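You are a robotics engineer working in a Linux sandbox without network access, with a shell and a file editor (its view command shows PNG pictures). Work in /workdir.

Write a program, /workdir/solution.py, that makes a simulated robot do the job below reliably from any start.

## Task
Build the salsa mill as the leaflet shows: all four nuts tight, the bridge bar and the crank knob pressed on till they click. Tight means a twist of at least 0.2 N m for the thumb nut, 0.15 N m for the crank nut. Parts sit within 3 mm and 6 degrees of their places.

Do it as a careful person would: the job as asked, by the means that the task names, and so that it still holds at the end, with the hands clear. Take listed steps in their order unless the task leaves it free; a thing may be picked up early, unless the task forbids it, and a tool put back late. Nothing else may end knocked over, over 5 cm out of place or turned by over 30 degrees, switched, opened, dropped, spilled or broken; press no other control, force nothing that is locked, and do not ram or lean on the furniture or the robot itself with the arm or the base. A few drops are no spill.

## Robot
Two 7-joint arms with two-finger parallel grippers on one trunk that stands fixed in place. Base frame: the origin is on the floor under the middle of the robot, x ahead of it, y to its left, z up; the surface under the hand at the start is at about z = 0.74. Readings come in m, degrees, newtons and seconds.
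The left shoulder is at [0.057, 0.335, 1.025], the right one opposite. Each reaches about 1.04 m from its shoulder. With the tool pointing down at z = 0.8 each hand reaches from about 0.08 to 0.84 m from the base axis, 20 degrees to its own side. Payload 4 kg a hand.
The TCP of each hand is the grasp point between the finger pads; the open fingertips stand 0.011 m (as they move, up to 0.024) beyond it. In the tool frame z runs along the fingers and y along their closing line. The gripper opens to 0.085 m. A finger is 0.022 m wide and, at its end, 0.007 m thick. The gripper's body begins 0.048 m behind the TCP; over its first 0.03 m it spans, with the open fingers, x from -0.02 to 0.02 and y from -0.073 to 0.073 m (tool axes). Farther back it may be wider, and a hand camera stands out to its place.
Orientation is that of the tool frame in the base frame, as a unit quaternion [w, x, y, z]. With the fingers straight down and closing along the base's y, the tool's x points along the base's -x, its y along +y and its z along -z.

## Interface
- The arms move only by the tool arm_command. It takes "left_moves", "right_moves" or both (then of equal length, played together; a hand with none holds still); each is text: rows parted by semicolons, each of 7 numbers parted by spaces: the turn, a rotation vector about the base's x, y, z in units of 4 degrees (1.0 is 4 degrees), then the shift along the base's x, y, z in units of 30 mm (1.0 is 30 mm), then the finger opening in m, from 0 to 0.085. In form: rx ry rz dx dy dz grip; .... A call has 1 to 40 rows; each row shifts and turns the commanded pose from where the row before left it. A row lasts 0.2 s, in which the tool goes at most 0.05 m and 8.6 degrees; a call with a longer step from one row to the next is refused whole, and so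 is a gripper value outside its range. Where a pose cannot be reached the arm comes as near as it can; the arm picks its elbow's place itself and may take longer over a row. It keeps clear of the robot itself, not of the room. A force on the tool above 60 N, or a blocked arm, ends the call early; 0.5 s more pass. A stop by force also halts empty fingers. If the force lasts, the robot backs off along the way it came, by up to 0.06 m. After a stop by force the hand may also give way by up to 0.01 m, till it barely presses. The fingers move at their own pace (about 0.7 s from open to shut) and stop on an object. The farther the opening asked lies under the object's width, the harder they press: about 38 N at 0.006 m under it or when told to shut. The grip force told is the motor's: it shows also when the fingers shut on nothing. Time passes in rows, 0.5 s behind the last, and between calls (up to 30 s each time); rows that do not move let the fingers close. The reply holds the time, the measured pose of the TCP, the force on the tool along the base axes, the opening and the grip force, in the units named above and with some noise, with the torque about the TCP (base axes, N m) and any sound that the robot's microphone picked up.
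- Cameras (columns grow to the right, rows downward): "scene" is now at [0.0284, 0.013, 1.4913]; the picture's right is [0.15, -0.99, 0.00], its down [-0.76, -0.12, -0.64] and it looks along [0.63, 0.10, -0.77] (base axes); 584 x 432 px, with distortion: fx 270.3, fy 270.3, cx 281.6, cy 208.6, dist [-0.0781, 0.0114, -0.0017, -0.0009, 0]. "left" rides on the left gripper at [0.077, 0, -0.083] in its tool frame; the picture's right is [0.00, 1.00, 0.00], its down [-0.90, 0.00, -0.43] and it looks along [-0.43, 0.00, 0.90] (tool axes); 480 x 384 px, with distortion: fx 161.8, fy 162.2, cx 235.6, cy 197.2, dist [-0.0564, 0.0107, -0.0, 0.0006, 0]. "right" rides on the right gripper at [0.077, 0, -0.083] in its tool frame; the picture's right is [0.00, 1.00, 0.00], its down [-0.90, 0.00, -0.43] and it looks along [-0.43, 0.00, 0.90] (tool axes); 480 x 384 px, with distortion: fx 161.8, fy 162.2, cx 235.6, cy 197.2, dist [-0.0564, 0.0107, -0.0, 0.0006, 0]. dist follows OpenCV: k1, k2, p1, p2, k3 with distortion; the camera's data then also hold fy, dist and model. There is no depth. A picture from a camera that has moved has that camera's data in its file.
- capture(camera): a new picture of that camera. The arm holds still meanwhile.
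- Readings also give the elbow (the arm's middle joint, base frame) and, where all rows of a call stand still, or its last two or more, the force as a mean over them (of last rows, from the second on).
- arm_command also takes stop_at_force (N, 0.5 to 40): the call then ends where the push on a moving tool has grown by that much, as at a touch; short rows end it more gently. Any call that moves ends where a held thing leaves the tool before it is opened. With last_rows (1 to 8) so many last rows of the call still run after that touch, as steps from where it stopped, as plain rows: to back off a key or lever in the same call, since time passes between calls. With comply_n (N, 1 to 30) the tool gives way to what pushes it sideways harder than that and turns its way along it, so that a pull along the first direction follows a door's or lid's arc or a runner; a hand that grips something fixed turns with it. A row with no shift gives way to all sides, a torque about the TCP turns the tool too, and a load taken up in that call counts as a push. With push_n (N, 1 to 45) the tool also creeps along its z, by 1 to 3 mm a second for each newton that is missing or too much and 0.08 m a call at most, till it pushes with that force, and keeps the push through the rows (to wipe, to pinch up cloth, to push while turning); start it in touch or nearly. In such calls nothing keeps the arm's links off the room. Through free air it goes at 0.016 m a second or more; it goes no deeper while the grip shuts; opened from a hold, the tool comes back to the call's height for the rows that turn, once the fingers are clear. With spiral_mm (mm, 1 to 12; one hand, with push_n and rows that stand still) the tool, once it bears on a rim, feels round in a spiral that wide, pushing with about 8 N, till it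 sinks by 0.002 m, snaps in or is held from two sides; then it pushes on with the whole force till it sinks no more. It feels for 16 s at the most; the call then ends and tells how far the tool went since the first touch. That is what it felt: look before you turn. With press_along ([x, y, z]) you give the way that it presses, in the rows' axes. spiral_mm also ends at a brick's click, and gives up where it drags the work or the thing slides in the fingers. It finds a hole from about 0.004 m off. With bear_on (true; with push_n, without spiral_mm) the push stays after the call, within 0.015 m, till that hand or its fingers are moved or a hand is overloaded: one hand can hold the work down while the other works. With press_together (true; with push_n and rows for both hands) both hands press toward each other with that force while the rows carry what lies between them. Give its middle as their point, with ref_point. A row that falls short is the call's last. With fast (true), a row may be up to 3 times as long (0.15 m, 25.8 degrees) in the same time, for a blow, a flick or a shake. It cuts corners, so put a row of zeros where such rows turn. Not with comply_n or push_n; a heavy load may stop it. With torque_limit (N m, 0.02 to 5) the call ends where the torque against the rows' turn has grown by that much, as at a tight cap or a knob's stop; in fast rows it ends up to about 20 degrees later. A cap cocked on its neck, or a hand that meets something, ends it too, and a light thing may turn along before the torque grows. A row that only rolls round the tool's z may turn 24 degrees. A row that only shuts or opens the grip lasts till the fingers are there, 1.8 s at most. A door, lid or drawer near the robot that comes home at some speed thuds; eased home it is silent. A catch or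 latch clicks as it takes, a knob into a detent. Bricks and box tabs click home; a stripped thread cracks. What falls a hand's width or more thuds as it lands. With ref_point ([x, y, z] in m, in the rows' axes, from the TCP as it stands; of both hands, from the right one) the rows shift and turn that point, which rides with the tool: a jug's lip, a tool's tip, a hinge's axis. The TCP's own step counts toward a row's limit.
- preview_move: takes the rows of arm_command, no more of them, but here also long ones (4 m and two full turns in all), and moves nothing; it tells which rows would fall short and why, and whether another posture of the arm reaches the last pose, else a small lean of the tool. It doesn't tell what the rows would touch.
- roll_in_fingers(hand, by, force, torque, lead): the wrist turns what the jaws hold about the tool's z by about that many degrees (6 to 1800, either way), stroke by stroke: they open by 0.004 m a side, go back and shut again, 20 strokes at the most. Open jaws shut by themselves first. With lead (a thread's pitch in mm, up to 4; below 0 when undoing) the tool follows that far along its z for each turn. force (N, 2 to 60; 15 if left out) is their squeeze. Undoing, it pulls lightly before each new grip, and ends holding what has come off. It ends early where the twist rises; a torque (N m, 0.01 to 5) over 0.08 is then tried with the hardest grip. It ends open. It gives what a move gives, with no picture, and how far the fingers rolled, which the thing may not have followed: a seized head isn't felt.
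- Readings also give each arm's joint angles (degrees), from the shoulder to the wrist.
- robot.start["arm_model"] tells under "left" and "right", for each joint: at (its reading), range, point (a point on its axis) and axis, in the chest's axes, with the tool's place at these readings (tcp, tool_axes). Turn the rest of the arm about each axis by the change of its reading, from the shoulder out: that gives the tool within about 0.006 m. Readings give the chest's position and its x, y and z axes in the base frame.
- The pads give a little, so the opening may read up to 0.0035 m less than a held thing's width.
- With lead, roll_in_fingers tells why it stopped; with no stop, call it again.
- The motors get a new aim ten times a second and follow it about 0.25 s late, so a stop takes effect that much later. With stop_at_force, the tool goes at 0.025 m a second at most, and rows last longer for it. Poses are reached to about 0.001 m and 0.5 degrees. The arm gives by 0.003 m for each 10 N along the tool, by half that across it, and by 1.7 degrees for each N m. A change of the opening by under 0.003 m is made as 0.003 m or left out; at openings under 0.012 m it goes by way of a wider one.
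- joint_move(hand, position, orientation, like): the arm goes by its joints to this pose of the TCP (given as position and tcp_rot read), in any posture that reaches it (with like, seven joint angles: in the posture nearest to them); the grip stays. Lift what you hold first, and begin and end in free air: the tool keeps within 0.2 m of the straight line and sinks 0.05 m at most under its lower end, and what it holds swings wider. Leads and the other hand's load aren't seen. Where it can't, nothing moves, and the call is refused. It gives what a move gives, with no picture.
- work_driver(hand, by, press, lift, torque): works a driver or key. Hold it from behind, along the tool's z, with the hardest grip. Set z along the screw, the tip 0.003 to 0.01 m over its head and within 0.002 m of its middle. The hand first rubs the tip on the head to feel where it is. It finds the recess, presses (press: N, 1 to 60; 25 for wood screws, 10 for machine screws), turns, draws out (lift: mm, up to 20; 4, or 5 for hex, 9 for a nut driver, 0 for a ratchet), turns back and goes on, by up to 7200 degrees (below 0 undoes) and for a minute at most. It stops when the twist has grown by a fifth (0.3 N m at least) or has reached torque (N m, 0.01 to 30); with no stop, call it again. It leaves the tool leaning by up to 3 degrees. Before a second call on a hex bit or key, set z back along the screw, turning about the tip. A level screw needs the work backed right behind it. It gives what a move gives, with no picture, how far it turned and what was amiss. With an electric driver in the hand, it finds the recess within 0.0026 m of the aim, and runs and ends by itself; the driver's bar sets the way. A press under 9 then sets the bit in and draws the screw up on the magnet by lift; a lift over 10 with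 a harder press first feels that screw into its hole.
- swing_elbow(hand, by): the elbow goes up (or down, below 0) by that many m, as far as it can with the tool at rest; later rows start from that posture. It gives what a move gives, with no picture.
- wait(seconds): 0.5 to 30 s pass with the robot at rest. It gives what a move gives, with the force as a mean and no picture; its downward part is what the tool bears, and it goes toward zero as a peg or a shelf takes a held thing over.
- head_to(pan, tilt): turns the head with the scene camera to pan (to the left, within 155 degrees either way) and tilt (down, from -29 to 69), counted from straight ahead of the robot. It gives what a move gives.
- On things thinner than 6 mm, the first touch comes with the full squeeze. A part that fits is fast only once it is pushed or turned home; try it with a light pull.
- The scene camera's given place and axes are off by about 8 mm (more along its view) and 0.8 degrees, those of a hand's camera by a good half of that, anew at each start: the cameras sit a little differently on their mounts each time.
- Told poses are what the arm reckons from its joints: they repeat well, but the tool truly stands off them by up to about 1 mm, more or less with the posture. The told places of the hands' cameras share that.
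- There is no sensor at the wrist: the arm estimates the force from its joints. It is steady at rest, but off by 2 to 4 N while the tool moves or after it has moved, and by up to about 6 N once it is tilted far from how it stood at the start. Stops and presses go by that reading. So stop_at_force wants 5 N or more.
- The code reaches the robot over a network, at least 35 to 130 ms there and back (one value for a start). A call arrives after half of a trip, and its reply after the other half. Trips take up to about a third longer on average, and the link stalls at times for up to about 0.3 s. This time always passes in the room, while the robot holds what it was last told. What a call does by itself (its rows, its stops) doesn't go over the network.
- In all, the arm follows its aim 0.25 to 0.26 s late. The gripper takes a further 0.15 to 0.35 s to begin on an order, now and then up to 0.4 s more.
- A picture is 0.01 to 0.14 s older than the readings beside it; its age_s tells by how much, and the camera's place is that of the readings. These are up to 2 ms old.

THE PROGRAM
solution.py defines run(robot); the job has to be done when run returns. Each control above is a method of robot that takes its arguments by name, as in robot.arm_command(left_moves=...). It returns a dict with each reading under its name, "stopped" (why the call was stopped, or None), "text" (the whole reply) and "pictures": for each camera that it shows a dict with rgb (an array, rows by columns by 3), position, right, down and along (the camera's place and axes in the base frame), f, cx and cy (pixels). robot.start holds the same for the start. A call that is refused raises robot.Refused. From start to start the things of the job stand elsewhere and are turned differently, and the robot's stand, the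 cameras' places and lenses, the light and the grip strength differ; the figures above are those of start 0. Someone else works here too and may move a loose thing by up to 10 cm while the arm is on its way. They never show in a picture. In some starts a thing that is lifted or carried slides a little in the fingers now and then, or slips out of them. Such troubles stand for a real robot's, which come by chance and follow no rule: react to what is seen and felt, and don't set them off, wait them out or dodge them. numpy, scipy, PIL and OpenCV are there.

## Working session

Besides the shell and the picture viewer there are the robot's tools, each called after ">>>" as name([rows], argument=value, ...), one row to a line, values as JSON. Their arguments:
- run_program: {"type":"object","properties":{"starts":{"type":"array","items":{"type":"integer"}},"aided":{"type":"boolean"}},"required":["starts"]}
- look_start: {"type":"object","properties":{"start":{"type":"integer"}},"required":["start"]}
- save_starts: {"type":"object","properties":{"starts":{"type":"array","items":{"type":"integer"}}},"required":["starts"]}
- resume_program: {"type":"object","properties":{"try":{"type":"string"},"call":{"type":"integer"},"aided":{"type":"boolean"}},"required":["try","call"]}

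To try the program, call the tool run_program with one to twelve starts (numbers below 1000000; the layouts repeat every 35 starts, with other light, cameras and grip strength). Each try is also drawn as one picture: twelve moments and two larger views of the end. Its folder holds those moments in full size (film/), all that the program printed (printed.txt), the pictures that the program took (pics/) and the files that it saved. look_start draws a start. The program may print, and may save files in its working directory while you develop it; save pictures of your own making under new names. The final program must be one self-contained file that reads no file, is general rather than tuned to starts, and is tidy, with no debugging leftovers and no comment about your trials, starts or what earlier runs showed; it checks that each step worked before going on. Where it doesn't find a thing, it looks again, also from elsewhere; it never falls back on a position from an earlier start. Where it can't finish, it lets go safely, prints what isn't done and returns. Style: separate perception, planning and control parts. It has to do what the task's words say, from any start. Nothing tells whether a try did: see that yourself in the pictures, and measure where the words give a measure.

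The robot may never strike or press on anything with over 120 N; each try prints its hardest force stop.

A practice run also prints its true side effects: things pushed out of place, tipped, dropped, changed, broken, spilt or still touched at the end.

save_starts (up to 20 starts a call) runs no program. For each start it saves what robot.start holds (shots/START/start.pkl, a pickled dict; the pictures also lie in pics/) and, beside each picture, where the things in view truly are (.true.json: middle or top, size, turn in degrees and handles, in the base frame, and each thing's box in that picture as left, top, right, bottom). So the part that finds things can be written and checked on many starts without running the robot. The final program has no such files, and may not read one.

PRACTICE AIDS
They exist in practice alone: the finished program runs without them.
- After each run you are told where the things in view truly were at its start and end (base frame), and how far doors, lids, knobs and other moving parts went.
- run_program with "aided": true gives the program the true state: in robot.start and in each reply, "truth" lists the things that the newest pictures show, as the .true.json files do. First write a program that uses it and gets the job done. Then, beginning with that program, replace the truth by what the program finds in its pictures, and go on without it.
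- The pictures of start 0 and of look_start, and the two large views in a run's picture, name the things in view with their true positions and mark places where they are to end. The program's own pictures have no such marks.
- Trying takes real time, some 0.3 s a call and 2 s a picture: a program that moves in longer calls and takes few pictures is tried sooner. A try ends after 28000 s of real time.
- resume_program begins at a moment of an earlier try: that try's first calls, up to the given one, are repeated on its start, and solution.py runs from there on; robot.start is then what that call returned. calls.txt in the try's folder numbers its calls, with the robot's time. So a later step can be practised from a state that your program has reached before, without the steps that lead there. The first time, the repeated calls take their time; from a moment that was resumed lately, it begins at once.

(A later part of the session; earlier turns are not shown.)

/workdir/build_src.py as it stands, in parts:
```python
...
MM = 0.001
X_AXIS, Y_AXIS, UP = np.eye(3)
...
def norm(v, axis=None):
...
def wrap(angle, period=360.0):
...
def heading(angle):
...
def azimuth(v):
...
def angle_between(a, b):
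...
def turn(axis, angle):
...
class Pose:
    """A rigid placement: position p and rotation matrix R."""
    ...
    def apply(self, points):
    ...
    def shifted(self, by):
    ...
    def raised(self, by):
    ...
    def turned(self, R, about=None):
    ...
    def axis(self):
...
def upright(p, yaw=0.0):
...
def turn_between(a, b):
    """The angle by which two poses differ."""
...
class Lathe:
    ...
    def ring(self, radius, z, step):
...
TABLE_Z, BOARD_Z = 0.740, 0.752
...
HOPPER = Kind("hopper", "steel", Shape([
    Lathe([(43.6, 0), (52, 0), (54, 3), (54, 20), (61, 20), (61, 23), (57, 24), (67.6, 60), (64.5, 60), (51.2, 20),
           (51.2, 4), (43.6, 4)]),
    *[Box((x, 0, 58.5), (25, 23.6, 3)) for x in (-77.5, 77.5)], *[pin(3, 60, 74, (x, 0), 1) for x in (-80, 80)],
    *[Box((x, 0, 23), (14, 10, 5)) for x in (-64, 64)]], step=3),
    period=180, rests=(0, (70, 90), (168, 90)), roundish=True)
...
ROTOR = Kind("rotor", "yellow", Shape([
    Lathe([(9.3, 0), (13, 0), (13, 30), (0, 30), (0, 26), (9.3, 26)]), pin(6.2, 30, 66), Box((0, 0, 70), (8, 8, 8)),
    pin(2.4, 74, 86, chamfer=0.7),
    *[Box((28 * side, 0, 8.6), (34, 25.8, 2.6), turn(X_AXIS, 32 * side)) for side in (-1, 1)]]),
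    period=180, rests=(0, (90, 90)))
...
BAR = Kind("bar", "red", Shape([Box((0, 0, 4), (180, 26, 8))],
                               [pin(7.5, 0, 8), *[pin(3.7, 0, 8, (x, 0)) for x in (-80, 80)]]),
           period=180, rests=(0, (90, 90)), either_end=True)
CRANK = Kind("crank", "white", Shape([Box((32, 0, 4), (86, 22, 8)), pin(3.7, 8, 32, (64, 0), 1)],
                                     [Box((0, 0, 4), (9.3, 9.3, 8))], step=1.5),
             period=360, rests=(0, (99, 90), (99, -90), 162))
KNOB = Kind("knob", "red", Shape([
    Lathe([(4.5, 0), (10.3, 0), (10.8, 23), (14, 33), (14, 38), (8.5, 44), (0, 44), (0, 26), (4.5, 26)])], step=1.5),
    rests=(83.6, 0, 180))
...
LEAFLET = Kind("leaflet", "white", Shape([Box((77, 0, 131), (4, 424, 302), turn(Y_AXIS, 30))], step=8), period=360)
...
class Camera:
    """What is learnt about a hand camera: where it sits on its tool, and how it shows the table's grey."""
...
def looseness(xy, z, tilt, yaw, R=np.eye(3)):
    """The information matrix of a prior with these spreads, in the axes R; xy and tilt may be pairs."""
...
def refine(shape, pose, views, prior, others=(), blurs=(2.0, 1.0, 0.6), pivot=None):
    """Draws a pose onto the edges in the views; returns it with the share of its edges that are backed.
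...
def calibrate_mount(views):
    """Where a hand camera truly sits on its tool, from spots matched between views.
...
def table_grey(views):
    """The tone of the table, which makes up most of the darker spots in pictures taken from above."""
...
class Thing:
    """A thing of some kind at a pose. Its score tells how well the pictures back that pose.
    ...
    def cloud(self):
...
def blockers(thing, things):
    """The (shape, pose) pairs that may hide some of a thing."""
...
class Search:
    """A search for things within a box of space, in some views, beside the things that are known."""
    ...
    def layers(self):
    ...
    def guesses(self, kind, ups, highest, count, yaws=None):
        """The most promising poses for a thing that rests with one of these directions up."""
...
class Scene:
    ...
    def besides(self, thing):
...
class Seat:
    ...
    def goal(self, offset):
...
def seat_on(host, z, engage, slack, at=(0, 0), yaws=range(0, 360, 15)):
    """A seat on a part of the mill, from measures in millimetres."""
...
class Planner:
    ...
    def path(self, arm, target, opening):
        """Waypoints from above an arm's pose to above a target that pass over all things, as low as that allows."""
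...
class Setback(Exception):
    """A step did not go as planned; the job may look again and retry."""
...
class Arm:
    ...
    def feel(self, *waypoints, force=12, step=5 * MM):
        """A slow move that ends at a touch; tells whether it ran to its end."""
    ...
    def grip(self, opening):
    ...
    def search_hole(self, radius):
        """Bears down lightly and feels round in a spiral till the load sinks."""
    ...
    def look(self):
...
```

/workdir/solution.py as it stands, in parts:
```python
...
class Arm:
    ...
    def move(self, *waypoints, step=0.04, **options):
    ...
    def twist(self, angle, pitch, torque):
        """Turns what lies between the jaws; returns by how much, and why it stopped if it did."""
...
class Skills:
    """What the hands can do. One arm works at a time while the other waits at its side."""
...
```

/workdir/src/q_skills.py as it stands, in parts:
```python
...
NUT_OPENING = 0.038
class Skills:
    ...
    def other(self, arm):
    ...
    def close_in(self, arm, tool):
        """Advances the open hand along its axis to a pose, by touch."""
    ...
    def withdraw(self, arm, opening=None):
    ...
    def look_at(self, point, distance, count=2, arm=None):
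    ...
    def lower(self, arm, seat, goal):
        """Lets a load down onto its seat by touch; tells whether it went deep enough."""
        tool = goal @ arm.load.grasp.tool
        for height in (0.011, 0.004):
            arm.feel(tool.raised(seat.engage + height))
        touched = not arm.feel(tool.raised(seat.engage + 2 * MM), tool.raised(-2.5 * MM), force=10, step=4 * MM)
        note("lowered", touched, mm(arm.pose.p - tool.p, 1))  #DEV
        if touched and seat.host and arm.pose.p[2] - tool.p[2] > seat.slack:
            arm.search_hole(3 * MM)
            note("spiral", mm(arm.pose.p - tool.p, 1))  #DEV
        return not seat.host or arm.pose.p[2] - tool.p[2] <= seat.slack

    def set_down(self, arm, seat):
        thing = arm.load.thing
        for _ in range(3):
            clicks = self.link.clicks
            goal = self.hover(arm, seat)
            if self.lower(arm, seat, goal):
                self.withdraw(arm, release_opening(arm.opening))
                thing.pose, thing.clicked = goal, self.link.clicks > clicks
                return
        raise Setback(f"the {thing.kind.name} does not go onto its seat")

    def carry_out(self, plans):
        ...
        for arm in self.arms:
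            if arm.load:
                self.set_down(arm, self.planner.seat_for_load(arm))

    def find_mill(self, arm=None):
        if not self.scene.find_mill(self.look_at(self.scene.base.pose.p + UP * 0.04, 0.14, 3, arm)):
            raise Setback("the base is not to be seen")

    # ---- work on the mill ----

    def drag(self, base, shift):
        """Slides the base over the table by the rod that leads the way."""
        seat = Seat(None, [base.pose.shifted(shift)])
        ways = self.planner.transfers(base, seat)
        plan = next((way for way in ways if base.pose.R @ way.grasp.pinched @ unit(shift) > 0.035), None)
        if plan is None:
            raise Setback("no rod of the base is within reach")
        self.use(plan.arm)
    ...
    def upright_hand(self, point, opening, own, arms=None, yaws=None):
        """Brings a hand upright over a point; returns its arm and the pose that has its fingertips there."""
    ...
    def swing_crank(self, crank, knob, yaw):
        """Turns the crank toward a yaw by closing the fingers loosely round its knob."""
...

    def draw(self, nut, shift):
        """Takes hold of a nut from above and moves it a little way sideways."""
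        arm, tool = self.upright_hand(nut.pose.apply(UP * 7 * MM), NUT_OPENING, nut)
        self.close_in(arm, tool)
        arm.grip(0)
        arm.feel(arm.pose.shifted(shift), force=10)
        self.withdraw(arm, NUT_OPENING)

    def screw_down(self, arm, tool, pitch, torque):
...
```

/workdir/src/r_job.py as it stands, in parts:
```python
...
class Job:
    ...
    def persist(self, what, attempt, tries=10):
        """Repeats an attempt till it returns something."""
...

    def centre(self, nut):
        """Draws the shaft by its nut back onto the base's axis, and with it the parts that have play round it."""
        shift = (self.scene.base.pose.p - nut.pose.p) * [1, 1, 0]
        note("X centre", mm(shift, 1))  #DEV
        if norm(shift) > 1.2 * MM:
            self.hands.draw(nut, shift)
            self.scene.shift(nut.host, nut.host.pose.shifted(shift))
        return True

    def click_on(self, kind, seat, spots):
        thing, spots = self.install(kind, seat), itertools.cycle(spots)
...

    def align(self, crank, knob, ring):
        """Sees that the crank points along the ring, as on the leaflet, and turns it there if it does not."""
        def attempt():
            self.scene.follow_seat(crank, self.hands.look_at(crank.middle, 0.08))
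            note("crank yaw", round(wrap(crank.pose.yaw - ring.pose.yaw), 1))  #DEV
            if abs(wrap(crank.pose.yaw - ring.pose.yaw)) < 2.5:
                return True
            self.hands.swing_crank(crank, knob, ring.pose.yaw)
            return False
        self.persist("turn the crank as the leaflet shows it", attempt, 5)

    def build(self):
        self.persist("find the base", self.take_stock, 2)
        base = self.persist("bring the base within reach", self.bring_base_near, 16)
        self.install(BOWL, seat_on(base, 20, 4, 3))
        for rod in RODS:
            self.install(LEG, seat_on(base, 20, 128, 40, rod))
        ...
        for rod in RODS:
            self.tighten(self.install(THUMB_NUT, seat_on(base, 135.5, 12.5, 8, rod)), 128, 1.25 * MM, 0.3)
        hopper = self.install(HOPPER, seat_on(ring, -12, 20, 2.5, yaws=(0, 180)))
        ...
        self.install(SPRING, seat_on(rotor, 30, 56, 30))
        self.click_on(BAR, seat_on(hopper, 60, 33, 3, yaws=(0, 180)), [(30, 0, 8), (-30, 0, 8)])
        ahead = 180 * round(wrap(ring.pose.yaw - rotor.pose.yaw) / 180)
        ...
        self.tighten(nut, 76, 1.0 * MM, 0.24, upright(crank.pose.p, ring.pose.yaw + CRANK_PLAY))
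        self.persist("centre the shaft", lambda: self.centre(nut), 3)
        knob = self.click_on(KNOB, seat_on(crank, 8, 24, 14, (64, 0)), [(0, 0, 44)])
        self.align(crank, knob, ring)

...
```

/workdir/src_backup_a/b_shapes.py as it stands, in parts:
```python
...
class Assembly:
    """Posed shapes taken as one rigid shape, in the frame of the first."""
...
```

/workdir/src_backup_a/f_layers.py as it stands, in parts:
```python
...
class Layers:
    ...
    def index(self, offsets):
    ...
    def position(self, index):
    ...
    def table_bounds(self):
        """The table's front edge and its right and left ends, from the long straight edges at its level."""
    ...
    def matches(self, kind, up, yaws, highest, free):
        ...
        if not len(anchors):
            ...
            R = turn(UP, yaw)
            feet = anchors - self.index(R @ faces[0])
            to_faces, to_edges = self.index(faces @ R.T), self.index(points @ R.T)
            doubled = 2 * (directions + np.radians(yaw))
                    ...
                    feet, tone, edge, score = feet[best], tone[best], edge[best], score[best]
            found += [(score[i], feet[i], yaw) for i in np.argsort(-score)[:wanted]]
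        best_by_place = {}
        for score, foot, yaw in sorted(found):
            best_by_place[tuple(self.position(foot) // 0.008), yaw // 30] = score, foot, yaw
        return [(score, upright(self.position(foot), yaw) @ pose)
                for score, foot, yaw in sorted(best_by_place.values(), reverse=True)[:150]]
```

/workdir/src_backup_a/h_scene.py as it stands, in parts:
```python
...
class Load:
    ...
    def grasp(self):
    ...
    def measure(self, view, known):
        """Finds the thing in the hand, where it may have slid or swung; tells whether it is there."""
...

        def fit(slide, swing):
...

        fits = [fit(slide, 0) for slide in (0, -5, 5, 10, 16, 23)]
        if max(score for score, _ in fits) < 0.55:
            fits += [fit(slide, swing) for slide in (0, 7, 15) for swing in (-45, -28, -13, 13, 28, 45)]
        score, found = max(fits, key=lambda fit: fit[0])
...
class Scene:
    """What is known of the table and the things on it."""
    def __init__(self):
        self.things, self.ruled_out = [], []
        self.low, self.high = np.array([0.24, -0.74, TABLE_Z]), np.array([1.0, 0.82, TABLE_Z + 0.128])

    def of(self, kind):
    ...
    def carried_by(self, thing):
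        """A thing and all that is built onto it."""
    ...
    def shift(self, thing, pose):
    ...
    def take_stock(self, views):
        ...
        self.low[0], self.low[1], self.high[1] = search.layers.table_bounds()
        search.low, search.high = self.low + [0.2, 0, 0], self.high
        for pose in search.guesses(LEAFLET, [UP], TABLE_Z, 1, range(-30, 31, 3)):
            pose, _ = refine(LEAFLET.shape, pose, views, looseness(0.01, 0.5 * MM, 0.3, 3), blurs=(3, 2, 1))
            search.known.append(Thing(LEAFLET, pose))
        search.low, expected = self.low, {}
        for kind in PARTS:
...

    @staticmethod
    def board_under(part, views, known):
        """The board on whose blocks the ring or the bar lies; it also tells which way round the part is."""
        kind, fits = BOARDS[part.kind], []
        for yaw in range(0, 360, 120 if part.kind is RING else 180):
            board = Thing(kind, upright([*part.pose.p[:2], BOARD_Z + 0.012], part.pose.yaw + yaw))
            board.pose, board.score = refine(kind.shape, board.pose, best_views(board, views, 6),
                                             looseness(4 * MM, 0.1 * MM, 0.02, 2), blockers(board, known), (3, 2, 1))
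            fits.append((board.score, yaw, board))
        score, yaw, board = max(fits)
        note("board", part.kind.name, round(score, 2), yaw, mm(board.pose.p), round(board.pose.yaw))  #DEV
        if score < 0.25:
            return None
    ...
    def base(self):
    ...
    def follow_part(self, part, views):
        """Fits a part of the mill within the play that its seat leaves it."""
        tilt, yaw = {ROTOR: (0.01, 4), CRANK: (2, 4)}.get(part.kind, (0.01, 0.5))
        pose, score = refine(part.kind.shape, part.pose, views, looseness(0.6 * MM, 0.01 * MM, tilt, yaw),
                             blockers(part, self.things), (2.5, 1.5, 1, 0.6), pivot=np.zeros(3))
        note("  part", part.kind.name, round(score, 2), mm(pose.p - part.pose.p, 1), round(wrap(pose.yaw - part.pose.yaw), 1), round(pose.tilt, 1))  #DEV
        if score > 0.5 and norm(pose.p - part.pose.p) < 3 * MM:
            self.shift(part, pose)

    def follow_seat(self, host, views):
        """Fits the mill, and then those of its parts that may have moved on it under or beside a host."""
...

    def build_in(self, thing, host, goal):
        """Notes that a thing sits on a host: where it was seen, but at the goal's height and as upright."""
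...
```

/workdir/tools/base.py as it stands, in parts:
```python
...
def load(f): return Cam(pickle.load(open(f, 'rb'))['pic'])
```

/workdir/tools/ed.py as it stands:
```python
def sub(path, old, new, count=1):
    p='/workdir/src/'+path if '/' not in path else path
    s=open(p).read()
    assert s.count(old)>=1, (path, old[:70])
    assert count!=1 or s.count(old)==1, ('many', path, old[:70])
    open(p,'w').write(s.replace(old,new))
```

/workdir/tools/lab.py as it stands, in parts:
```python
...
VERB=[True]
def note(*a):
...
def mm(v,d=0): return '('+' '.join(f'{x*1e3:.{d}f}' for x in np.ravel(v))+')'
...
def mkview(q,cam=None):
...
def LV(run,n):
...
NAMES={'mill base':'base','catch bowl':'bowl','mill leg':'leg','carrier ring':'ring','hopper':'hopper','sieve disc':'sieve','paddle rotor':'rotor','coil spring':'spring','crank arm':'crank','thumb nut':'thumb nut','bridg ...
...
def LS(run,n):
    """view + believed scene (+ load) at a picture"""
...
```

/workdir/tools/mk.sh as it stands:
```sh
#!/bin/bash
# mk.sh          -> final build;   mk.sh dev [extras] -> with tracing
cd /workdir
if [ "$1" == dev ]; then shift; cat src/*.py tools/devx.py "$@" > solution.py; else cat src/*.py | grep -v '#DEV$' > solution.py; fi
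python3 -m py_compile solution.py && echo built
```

View /workdir/view/m.png

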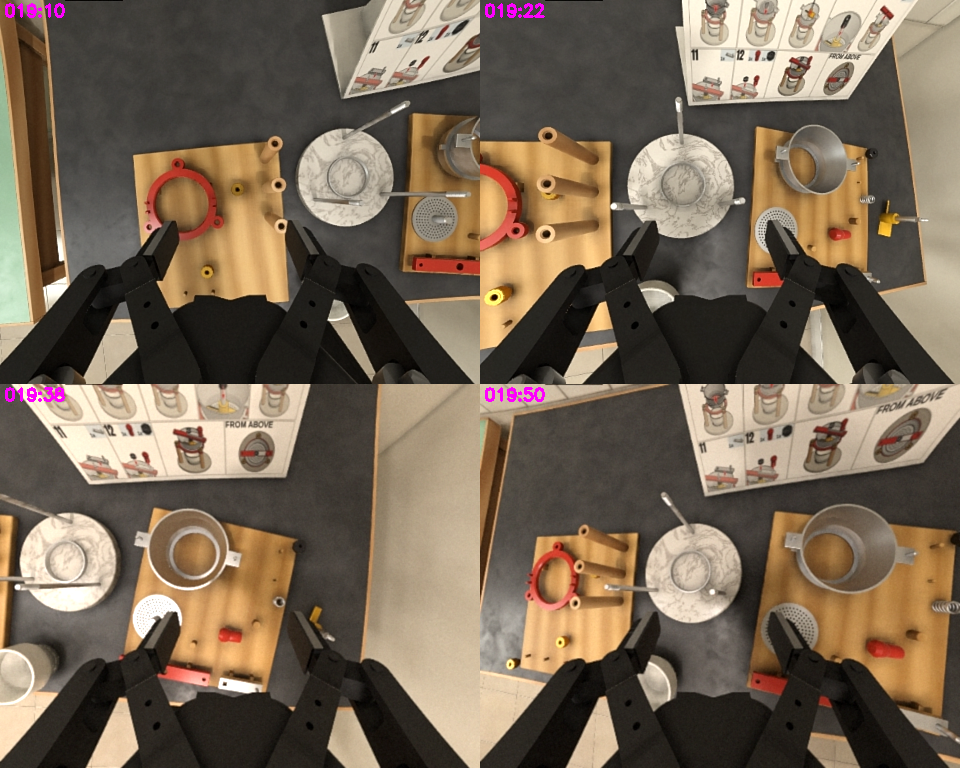

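```bash
cd /workdir; export OMP_NUM_THREADS=1; python3 - <<'E'
import sys; sys.path.insert(0,'tools')
from ed import sub
sub('f_layers.py','''            feet = anchors - self.index(R @ faces[0])
''','''            to_anchor = np.round(R @ faces[0] / self.CELL) * self.CELL
            feet = anchors - self.index(to_anchor)
''')
sub('f_layers.py','''            found += [(score[i], feet[i], yaw) for i in np.argsort(-score)[:wanted]]
        best_by_place = {}
        for score, foot, yaw in sorted(found):
            best_by_place[tuple(self.position(foot) // 0.008), yaw // 30] = score, foot, yaw
        return [(score, upright(self.position(foot), yaw) @ pose)
                for score, foot, yaw in sorted(best_by_place.values(), reverse=True)[:150]]''','''            places = self.position(feet + self.index(to_anchor)) - to_anchor
            found += [(score[i], tuple(places[i]), yaw) for i in np.argsort(-score)[:wanted]]
        best_by_place = {(*np.floor_divide(place, 0.008), yaw // 30): (score, place, yaw)
                         for score, place, yaw in sorted(found)}
        return [(score, upright(place, yaw) @ pose)
                for score, place, yaw in sorted(best_by_place.values(), reverse=True)[:150]]''')
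sub('h_scene.py','np.array([1.0, 0.82, TABLE_Z + 0.128])','np.array([1.08, 0.82, TABLE_Z + 0.128])')
sub('h_scene.py','''        for pose in search.guesses(LEAFLET, [UP], TABLE_Z, 1, range(-30, 31, 3)):
            pose, _ = refine(LEAFLET.shape, pose, views, looseness(0.01, 0.5 * MM, 0.3, 3), blurs=(3, 2, 1))
            search.known.append(Thing(LEAFLET, pose))
''','''        search.known += self.leaflet_in(search)
''')
sub('h_scene.py','''    @staticmethod
    def board_under(''','''    @staticmethod
    def leaflet_in(search):
        """The leaflet that stands at the back of the table, in a list that is empty if it is not to be seen."""
        seeds = [pose.shifted(pose.R[:, 1] * side) for side in (0, -0.03, 0.03)
                 for pose in search.guesses(LEAFLET, [UP], TABLE_Z, 2, range(-30, 31, 3))]
        fits = [Thing(LEAFLET, *refine(LEAFLET.shape, seed, search.views, looseness(0.01, 0.5 * MM, 0.3, 3),
                                       blurs=(3, 2, 1))) for seed in seeds]
        note("leaflet", [(round(fit.score, 2), mm(fit.pose.p), round(fit.pose.yaw)) for fit in fits])  #DEV
        return sorted(fits, key=lambda fit: -fit.score)[:1]

    @staticmethod
    def board_under(''')
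E
cat > /tmp/lf.py <<'E'
import sys; sys.path.insert(0,'/workdir/tools')
from lab import *
def survey(run):
    fs=sorted(glob.glob(f'/workdir/runs/{run}/v/*.pkl')); Q=[]
    for f in fs[:20]:
        q=pickle.load(open(f,'rb'))
        if q['things']: break
        Q.append(q)
    cams={h:Camera() for h in('left','right')}
    V=[mkview(q,cams[q['hand']]) for q in Q]
    for h in cams:
        own=[v for v in V if v.arm==h]; cams[h].mount,_=calibrate_mount(own); cams[h].grey=table_grey(own)
    return V
if __name__=='__main__':
  for run in sys.argv[1:]:
    V=survey(run); S=Scene(); search=Search(V,S.low,S.high); S.low[0],S.low[1],S.high[1]=search.layers.table_bounds()
    search.low,search.high=S.low+[0.2,0,0],S.high
    print(run,mm(S.low),mm(S.high),end=' '); S.leaflet_in(search)
E
python3 /tmp/lf.py 019_start12 019_start0 019_start6 017_start4 017_start5
```

```text
019_start12 (438 -532 740) (1080 732 868) leaflet [(0.57, '(926 -131 741)', 8), (0.23, '(878 25 741)', 22), (0.5, '(929 -158 742)', 7), (0.2, '(892 -8 741)', 23), (0.59, '(926 -120 741)', 6), (0.21, '(868 51 741)', 22)]
019_start0 (388 -482 740) (1080 782 868) leaflet [(0.75, '(895 -73 742)', -3), (0.19, '(516 254 741)', 21), (0.75, '(895 -74 742)', -3), (0.17, '(526 226 741)', 21), (0.52, '(898 -24 742)', -3), (0.18, '(505 281 741)', 21)]
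019_start6 (336 -482 740) (1080 784 868) leaflet [(0.64, '(838 -76 741)', -16), (0.26, '(487 319 741)', 15), (0.8, '(835 -85 741)', -15), (0.25, '(495 290 741)', 15), (0.57, '(849 -36 741)', -15), (0.27, '(478 350 742)', 15)]
017_start4 (286 -482 740) (1080 782 868) leaflet [(0.59, '(765 -63 742)', 9), (0.49, '(1082 527 741)', 0), (0.51, '(768 -91 742)', 9), (0.45, '(1077 497 741)', 1), (0.54, '(761 -42 741)', 8), (0.47, '(1082 575 741)', 0)]
017_start5 (338 -482 740) (1080 782 868) leaflet [(0.63, '(845 -138 742)', 15), (0.54, '(852 -167 742)', 14), (0.55, '(840 -119 742)', 14)]
```

```bash
cd /workdir; export OMP_NUM_THREADS=1; grep -n "class Assembly" -A32 src/b_shapes.py; python3 - <<'E'
import sys; sys.path.insert(0,'tools')
from ed import sub
sub('h_scene.py','''        return sorted(fits, key=lambda fit: -fit.score)[:1]
''','''        return sorted((fit for fit in fits if fit.score > 0.4), key=lambda fit: -fit.score)[:1]
''')
sub('h_scene.py','self.low + [0.2, 0, 0], self.high','self.low + [0.33, 0, 0], self.high')
sub('h_scene.py','''        """Fits a part of the mill within the play that its seat leaves it."""
        tilt, yaw = {ROTOR: (0.01, 4), CRANK: (2, 4)}.get(part.kind, (0.01, 0.5))
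        pose, score = refine(part.kind.shape, part.pose, views, looseness(0.6 * MM, 0.01 * MM, tilt, yaw),
                             blockers(part, self.things), (2.5, 1.5, 1, 0.6), pivot=np.zeros(3))
''','''        """Fits a part of the mill within the play that its seat leaves it; rotor and crank may have turned far."""
        turnable = part.kind in (ROTOR, CRANK)
        prior, others = looseness(0.6 * MM, 0.01 * MM, 0.01, 3 if turnable else 0.5), blockers(part, self.things)

        def fit(angle):
            found, score = refine(part.kind.shape, part.pose.turned(turn(UP, angle)), views, prior, others,
                                  (2.5, 1.5, 1, 0.6), pivot=np.zeros(3))
            return score - 0.03 * bool(angle), found

        angles = (0, -6, 6, -13, 13, -22, 22) if turnable and len(views) > 1 else (0,)
        score, pose = max(map(fit, angles), key=lambda fit: fit[0])
''')
sub('h_scene.py','''            self.shift(part, pose)

    def follow_seat''','''            self.shift(part, pose if part.kind is CRANK else Pose(pose.p, part.pose.R))
            part.pose = pose

    def follow_seat''')
E
cat > /tmp/cr4.py <<'E'
import sys; sys.path.insert(0,'/workdir/tools')
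from lab import *
VERB[0]=False
def stray(S,hopper,views):
    upper=S.carried_by(hopper); lower=[p for p in S.carried_by(S.base) if p not in upper]
    out=[]
    for parts in (lower,[hopper,S.of(BAR)[0]]):
        others=[(t.kind.shape,t.pose) for t in S.carried_by(S.base) if t not in parts]
        pose,score=refine(Assembly([(p.kind.shape,p.pose) for p in parts]),parts[0].pose,views,looseness(2*MM,0.3*MM,0.001,1),others,(2.5,1.5,1,0.6))
        out.append((pose.p,score))
    return (out[1][0]-out[0][0])[:2],round(out[0][1],2),round(out[1][1],2)
for s,pairs in {0:[(815,818),(909,912),(930,933)],6:[(783,786),(834,837),(841,844)],7:[(789,792),(832,835),(856,859)],9:[(715,718),(749,752),(768,771)],15:[(715,718),(782,785),(801,804)],18:[(798,801),(902,905),(928,931)],19:[(769,772),(805,808),(830,833),(846,849)]}.items():
    run=f'019_start{s}'
    for a,b in pairs:
        va=LV(run,a); v,S,L=LS(run,b); c=S.of(CRANK)[0]; S.shift(c,upright(c.pose.p,c.pose.yaw))
        T={t['name']:t for t in va.truth+v.truth}
        S.follow_seat(c,[va,v]); r=S.of(ROTOR)[0]
        d,s1,s2=stray(S,S.of(HOPPER)[0],[va,v])
        print(s,b,'crank err %.1f rotor err %.1f'%(wrap(c.pose.yaw-T['crank arm']['yaw']),wrap(r.pose.yaw-T['paddle rotor']['yaw'],180)),'stray',mm(d,1),s1,s2,'true',mm(np.array(T['hopper']['centre'][:2])-T['mill base']['centre'][:2]))
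E
python3 /tmp/cr4.py
```

```text
179:class Assembly:
180-    """Posed shapes taken as one rigid shape, in the frame of the first."""
181-
182-    def __init__(self, parts):
183-        frame = parts[0][1].inverse()
184-        self.parts = [(shape, frame @ pose) for shape, pose in parts]
185-        self.middle = parts[0][0].middle
186-
187-    def edges(self, eye):
188-        found = []
189-        for part in self.parts:
190-            shape, pose = part
191-            points, tangents, normals, outline = shape.edges(pose.local(eye))
192-            points = pose.apply(points)
193-            seen = unhidden(eye, points, [other for other in self.parts if other is not part])
194-            found.append((points[seen], tangents[seen] @ pose.R.T, normals[seen] @ pose.R.T, outline[seen]))
195-        return map(np.concatenate, zip(*found))
0 818 crank err -0.5 rotor err -0.3 stray (0.8 -2.2) 0.68 0.67 true (1 -3)
0 912 crank err 0.1 rotor err 1.4 stray (1.0 -2.2) 0.76 0.7 true (1 -3)
0 933 crank err 0.7 rotor err -1.7 stray (1.2 -1.8) 0.77 0.7 true (1 -3)
6 786 crank err 0.4 rotor err -0.3 stray (1.5 -0.4) 0.76 0.71 true (1 -1)
6 837 crank err -0.0 rotor err 1.6 stray (1.1 -2.7) 0.65 0.71 true (0 -3)
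6 844 crank err -0.2 rotor err 0.3 stray (0.7 -2.1) 0.72 0.7 true (0 -3)
7 792 crank err -0.3 rotor err -0.7 stray (1.7 -1.5) 0.76 0.72 true (2 -1)
7 835 crank err -0.1 rotor err -0.1 stray (1.3 -1.1) 0.71 0.67 true (2 -1)
7 859 crank err 0.2 rotor err 0.0 stray (1.7 -1.0) 0.71 0.78 true (2 -1)
9 718 crank err 0.2 rotor err -0.2 stray (0.4 -1.7) 0.74 0.69 true (0 -2)
9 752 crank err 0.5 rotor err 1.4 stray (0.2 -2.1) 0.7 0.68 true (0 -2)
9 771 crank err 0.1 rotor err -4.1 stray (-0.1 -2.1) 0.73 0.69 true (0 -2)
15 718 crank err -0.3 rotor err 1.8 stray (1.8 -2.5) 0.74 0.73 true (1 -2)
15 785 crank err -0.3 rotor err 0.0 stray (1.7 -2.4) 0.62 0.73 true (1 -2)
15 804 crank err -0.3 rotor err 0.1 stray (1.5 -2.3) 0.74 0.7 true (1 -2)
18 801 crank err -0.1 rotor err 0.2 stray (1.0 0.6) 0.73 0.75 true (1 2)
18 905 crank err -0.7 rotor err -0.3 stray (0.2 1.9) 0.66 0.67 true (1 3)
18 931 crank err -1.0 rotor err -1.1 stray (0.2 2.0) 0.72 0.68 true (1 3)
19 772 crank err 0.1 rotor err 1.3 stray (1.7 0.2) 0.73 0.74 true (2 0)
19 808 crank err 0.1 rotor err -0.7 stray (1.4 -0.3) 0.67 0.72 true (1 -1)
19 833 crank err 1.0 rotor err -1.0 stray (0.7 -0.7) 0.77 0.74 true (1 -1)
19 849 crank err -0.2 rotor err 0.6 stray (1.2 -0.6) 0.69 0.74 true (1 -1)
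```

```bash
cd /workdir; export OMP_NUM_THREADS=1; cat > /tmp/sw.py <<'E'
import sys; sys.path.insert(0,'/workdir/tools')
from lab import *
import time
VERB[0]=False
n_all=0; t0=time.time()
for run in sys.argv[1:]:
    for f in sorted(glob.glob(f'/workdir/runs/{run}/v/*.pkl')):
        q=pickle.load(open(f,'rb'))
        if not q['load']: continue
        n=int(f[-8:-4]); v,S,L=LS(run,n); n_all+=1
        shape,pose=L.thing.kind.shape,v.tool@L.hold
        closing,others=v.tool.R[:,1],blockers(Thing(L.thing.kind,pose),S.besides(L.thing))
        axes=upright((0,0,0),azimuth(closing)-90).R
        prior=looseness((0.6*MM,0.7*MM),2.5*MM,(2.5,5),2.5,axes)
        def fit(slide,swing):
            seed=pose.turned(turn(closing,swing),pose.apply(L.pinched)).raised(-slide*MM)
            found,score=refine(shape,seed,[v],prior,others,(2.5,1.5,1,0.6),L.pinched)
            return score-0.04*bool(slide or swing)-0.001*(abs(slide)+abs(swing)),found
        a=max([fit(s,0) for s in (0,-5,5,10,16,23)],key=lambda f:f[0])
        b=max([fit(s,w) for s in (0,7) for w in (-45,-28,-13,13,28,45)],key=lambda f:f[0])
        if b[0]>a[0] and turn_between(a[1],b[1])>3:
            tr=[t for t in v.truth if NAMES.get(t['name'])==L.thing.kind.name]; t=min(tr,key=lambda t:norm(np.array(t['centre'])-L.thing.middle)) if tr else {}
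            print(run,n,L.thing.kind.name,'%.2f tilt %.0f | %.2f tilt %.0f | true'%(a[0],a[1].tilt,b[0],b[1].tilt),t.get('tilt'),flush=True)
print(n_all,time.time()-t0)
E
python3 /tmp/sw.py 019_start{0,6,7,9} > /tmp/sw1.txt & python3 /tmp/sw.py 019_start{15,18,19} > /tmp/sw2.txt; wait; cat /tmp/sw1.txt /tmp/sw2.txt
```

```text
019_start0 84 spring 0.63 tilt 3 | 0.68 tilt 14 | true 0
019_start6 825 knob 0.62 tilt 6 | 0.70 tilt 29 | true None
019_start9 524 spring 0.61 tilt 4 | 0.64 tilt 29 | true 9
144 43.83935070037842
110 34.09360432624817
```

```bash
cd /workdir; export OMP_NUM_THREADS=1; cat tools/x_torque.py; python3 - <<'E'
import sys; sys.path.insert(0,'tools')
from ed import sub
sub('h_scene.py','''        if max(score for score, _ in fits) < 0.55:
''','''        if max(score for score, _ in fits) < 0.55 or self.thing.kind is KNOB:  # a swung knob looks much the same
''')
sub('h_scene.py','''    def build_in(''','''    def stray(self, hopper, views):
        """How far the hopper stands off the base's axis."""
        mill, places = self.carried_by(self.base), []
        for parts in ([hopper, *self.of(BAR)], [part for part in mill if part not in self.carried_by(hopper)]):
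            others = [(other.kind.shape, other.pose) for other in mill if other not in parts]
            places.append(refine(Assembly([(part.kind.shape, part.pose) for part in parts]), parts[0].pose, views,
                                 looseness(2 * MM, 0.3 * MM, 0.001, 1), others, (2.5, 1.5, 1, 0.6))[0].p)
        self.shift(hopper, hopper.pose.shifted((places[0] - hopper.pose.p) * [1, 1, 0]))
        return (places[0] - places[1]) * [1, 1, 0]

    def build_in(''')
sub('q_skills.py','''        tool = goal @ arm.load.grasp.tool
        for height''','''        load, tool = arm.load, goal @ arm.load.grasp.tool
        for height''')
sub('q_skills.py','''        if touched and seat.host and arm.pose.p[2] - tool.p[2] > seat.slack:
            arm.search_hole(3 * MM)
            note("spiral", mm(arm.pose.p - tool.p, 1))  #DEV
        return not seat.host or arm.pose.p[2] - tool.p[2] <= seat.slack
''','''        if not (touched and seat.host and arm.pose.p[2] - tool.p[2] > seat.slack):
            return True
        arm.search_hole(3 * MM)
        note("spiral", mm(arm.pose.p - tool.p, 1))  #DEV
        load.measure(arm.look(), self.scene.besides(load.thing))
        return load.thing.pose.p[2] - goal.p[2] <= seat.slack and angle_between(load.thing.pose.axis, goal.axis) < 15
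''')
sub('q_skills.py','''                return
        raise Setback(f"the {thing.kind.name} does not go onto its seat")''','''                return
            self.look_over(seat.host, arm)
        raise Setback(f"the {thing.kind.name} does not go onto its seat")''')
sub('q_skills.py','''    # ---- work on the mill ----
''','''    def look_over(self, part, arm=None):
        """Takes a fresh look at a part of the mill; returns the views."""
        for _ in range(2):
            views = self.look_at(part.pose.apply(UP * part.kind.shape.cloud[:, 2].max()), 0.08, arm=arm)
            if self.scene.follow_seat(part, views):
                return views
            self.find_mill(arm)
        raise Setback(f"the {part.kind.name} is not to be seen on the mill")

    # ---- work on the mill ----
''')
sub('q_skills.py','''    def draw(self, nut, shift):
        """Takes hold of a nut from above and moves it a little way sideways."""
        arm, tool = self.upright_hand(nut.pose.apply(UP * 7 * MM), NUT_OPENING, nut)
        self.close_in(arm, tool)
        arm.grip(0)
        arm.feel(arm.pose.shifted(shift), force=10)
        self.withdraw(arm, NUT_OPENING)
''','''    def draw(self, bar, crank, shift):
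        """Takes the bar by the half that the crank leaves free and moves it a little way sideways."""
        point = bar.pose.p - heading(bar.pose.yaw) * np.copysign(0.04, bar.pose.R[:, 0] @ crank.pose.R[:, 0])
        arm, tool = self.upright_hand(point + UP * 2.5 * MM, 0.036, bar, yaws=(bar.pose.yaw, bar.pose.yaw + 180))
        self.close_in(arm, tool)
        arm.grip(0)
        arm.feel(arm.pose.shifted(shift), force=10)
        self.scene.shift(bar.host, bar.host.pose.shifted(shift))
        self.withdraw(arm, 0.036)
''')
sub('r_job.py','''    def centre(self, nut):
        """Draws the shaft by its nut back onto the base's axis, and with it the parts that have play round it."""
        shift = (self.scene.base.pose.p - nut.pose.p) * [1, 1, 0]
        note("X centre", mm(shift, 1))  #DEV
        if norm(shift) > 1.2 * MM:
            self.hands.draw(nut, shift)
            self.scene.shift(nut.host, nut.host.pose.shifted(shift))
        return True

''','')
sub('r_job.py','''    def align(self, crank, knob, ring):
        """Sees that the crank points along the ring, as on the leaflet, and turns it there if it does not."""
        def attempt():
            self.scene.follow_seat(crank, self.hands.look_at(crank.middle, 0.08))
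            note("crank yaw", round(wrap(crank.pose.yaw - ring.pose.yaw), 1))  #DEV
            if abs(wrap(crank.pose.yaw - ring.pose.yaw)) < 2.5:
                return True
            self.hands.swing_crank(crank, knob, ring.pose.yaw)
            return False
        self.persist("turn the crank as the leaflet shows it", attempt, 5)
''','''    def straighten(self, ring, bar, crank, knob):
        """Takes up the play: sets the hopper in the middle and the crank along the ring, as on the leaflet."""
        leeway = (1 + 0.15 * i for i in itertools.count())

        def attempt():
            stray, slack = self.scene.stray(bar.host, self.hands.look_over(crank)), next(leeway)
            note("crank yaw", round(wrap(crank.pose.yaw - ring.pose.yaw), 1), "stray", mm(stray, 1))  #DEV
            if norm(stray) > 1.4 * MM * slack:
                self.hands.draw(bar, crank, -stray)
            elif abs(wrap(crank.pose.yaw - ring.pose.yaw)) > 2 * slack:
                self.hands.swing_crank(crank, knob, ring.pose.yaw)
            else:
                return True
            return False
        self.persist("set the hopper and the crank straight", attempt, 8)
''')
sub('r_job.py','''        self.click_on(BAR, seat_on(hopper''','''        bar = self.click_on(BAR, seat_on(hopper''')
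sub('r_job.py','''        self.persist("centre the shaft", lambda: self.centre(nut), 3)
''','')
sub('r_job.py','''        self.align(crank, knob, ring)''','''        self.straighten(ring, bar, crank, knob)''')
E
```

```text
_sd = Skills.screw_down
_done = []
def _truth(self, arm, label):
    arm.look()
    T = self.link.truth
    nut = min((t for t in T if 'nut' in t['name']), key=lambda t: norm(np.array(t['centre']) - arm.pose.p))
    note('X', label, 'nut', nut['yaw'], nut['centre'][2], [(t['name'][:9], t['yaw']) for t in T if t['name'] in ('mill base', 'paddle rotor', 'crank arm')])
def _sd2(self, arm, tool, pitch, torque):
    cwd = os.getcwd()
    mine = cwd.endswith('start18') and pitch > 1.1 * MM and len(_done) == 2 or cwd.endswith('start19') and pitch < 1.1 * MM and len(_done) == 3
    _done.append(1)
    if not mine: return _sd(self, arm, tool, pitch, torque)
    r = _sd(self, arm, tool, pitch, 0.06)
    _truth(self, arm, 0.06)
    for tq in (0.1, 0.15, 0.2, 0.25, 0.3, 0.4, 0.5, 0.65, 0.8, 1.0, 1.3):
        arm.feel(tool)
        rolled, reason = arm.twist(60, pitch, tq)
        _truth(self, arm, f'{tq} rolled {rolled} {reason[-25:]}')
    return r
Skills.screw_down = _sd2
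```

```bash
cd /workdir; cat > tools/x_crank.py <<'E'

CRANK_PLAY = 0
_sd = Skills.screw_down
def _truth(self, arm):
    arm.look()
    T = {t['name']: t for t in self.link.truth}
    try:
        r = T['carrier ring']['yaw']; c = wrap(T['crank arm']['yaw'] - r); ro = wrap(T['paddle rotor']['yaw'] - r, 180)
        return f"c{c:.0f} rel{c - ro:.0f} n{wrap(T['crank nut']['yaw'] - r - ro):.0f} f{T['crank arm']['foot_top_z'][0]*1e3-900:.0f}"
    except KeyError as e:
        return f'? {e}'
def _sd2(self, arm, tool, pitch, torque):
    if pitch > 1.1 * MM or _sd2.done or int(os.getcwd().split('start')[-1] if 'start' in os.getcwd() else 0) in (6, 18): return _sd(self, arm, tool, pitch, torque)
    _sd2.done = True
    holder = self.other(arm); home = holder.pose
    def swing(a): holder.move(home.turned(turn(UP, a), tool.p), step=0.004); return f' >{a} ' + _truth(self, arm)
    out = 'fresh ' + _truth(self, arm)
    r = _sd(self, arm, tool, pitch, 0.24)
    note('X', out, '| tight', _truth(self, arm))
    for way, tq in (((12, -12), 0.18), ((-12,), 0.24), ((-12,), 0.32), ((-12, 8), 0.18), ((-12,), 0.12), ((10, -6), 0.24)):
        arm.feel(tool)
        arm.twist(-270, pitch, 0.7)
        arm.grip(NUT_OPENING)
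        out = f'{tq} loose ' + _truth(self, arm)
        for a in way: out += swing(a)
        r = _sd(self, arm, tool, pitch, tq)
        note('X', out, '| tight', _truth(self, arm))
    holder.move(home.turned(turn(UP, -3), tool.p), step=0.004)
    return r
_sd2.done = False
Skills.screw_down = _sd2
E
python3 - <<'E'
import sys; sys.path.insert(0,'tools')
from ed import sub
sub('r_job.py','1.25 * MM, 0.3)','1.25 * MM, 0.35)')
E
tools/mk.sh dev tools/x_crank.py; python3 -m pyflakes solution.py 2>/dev/null | head
```

```text
built
```

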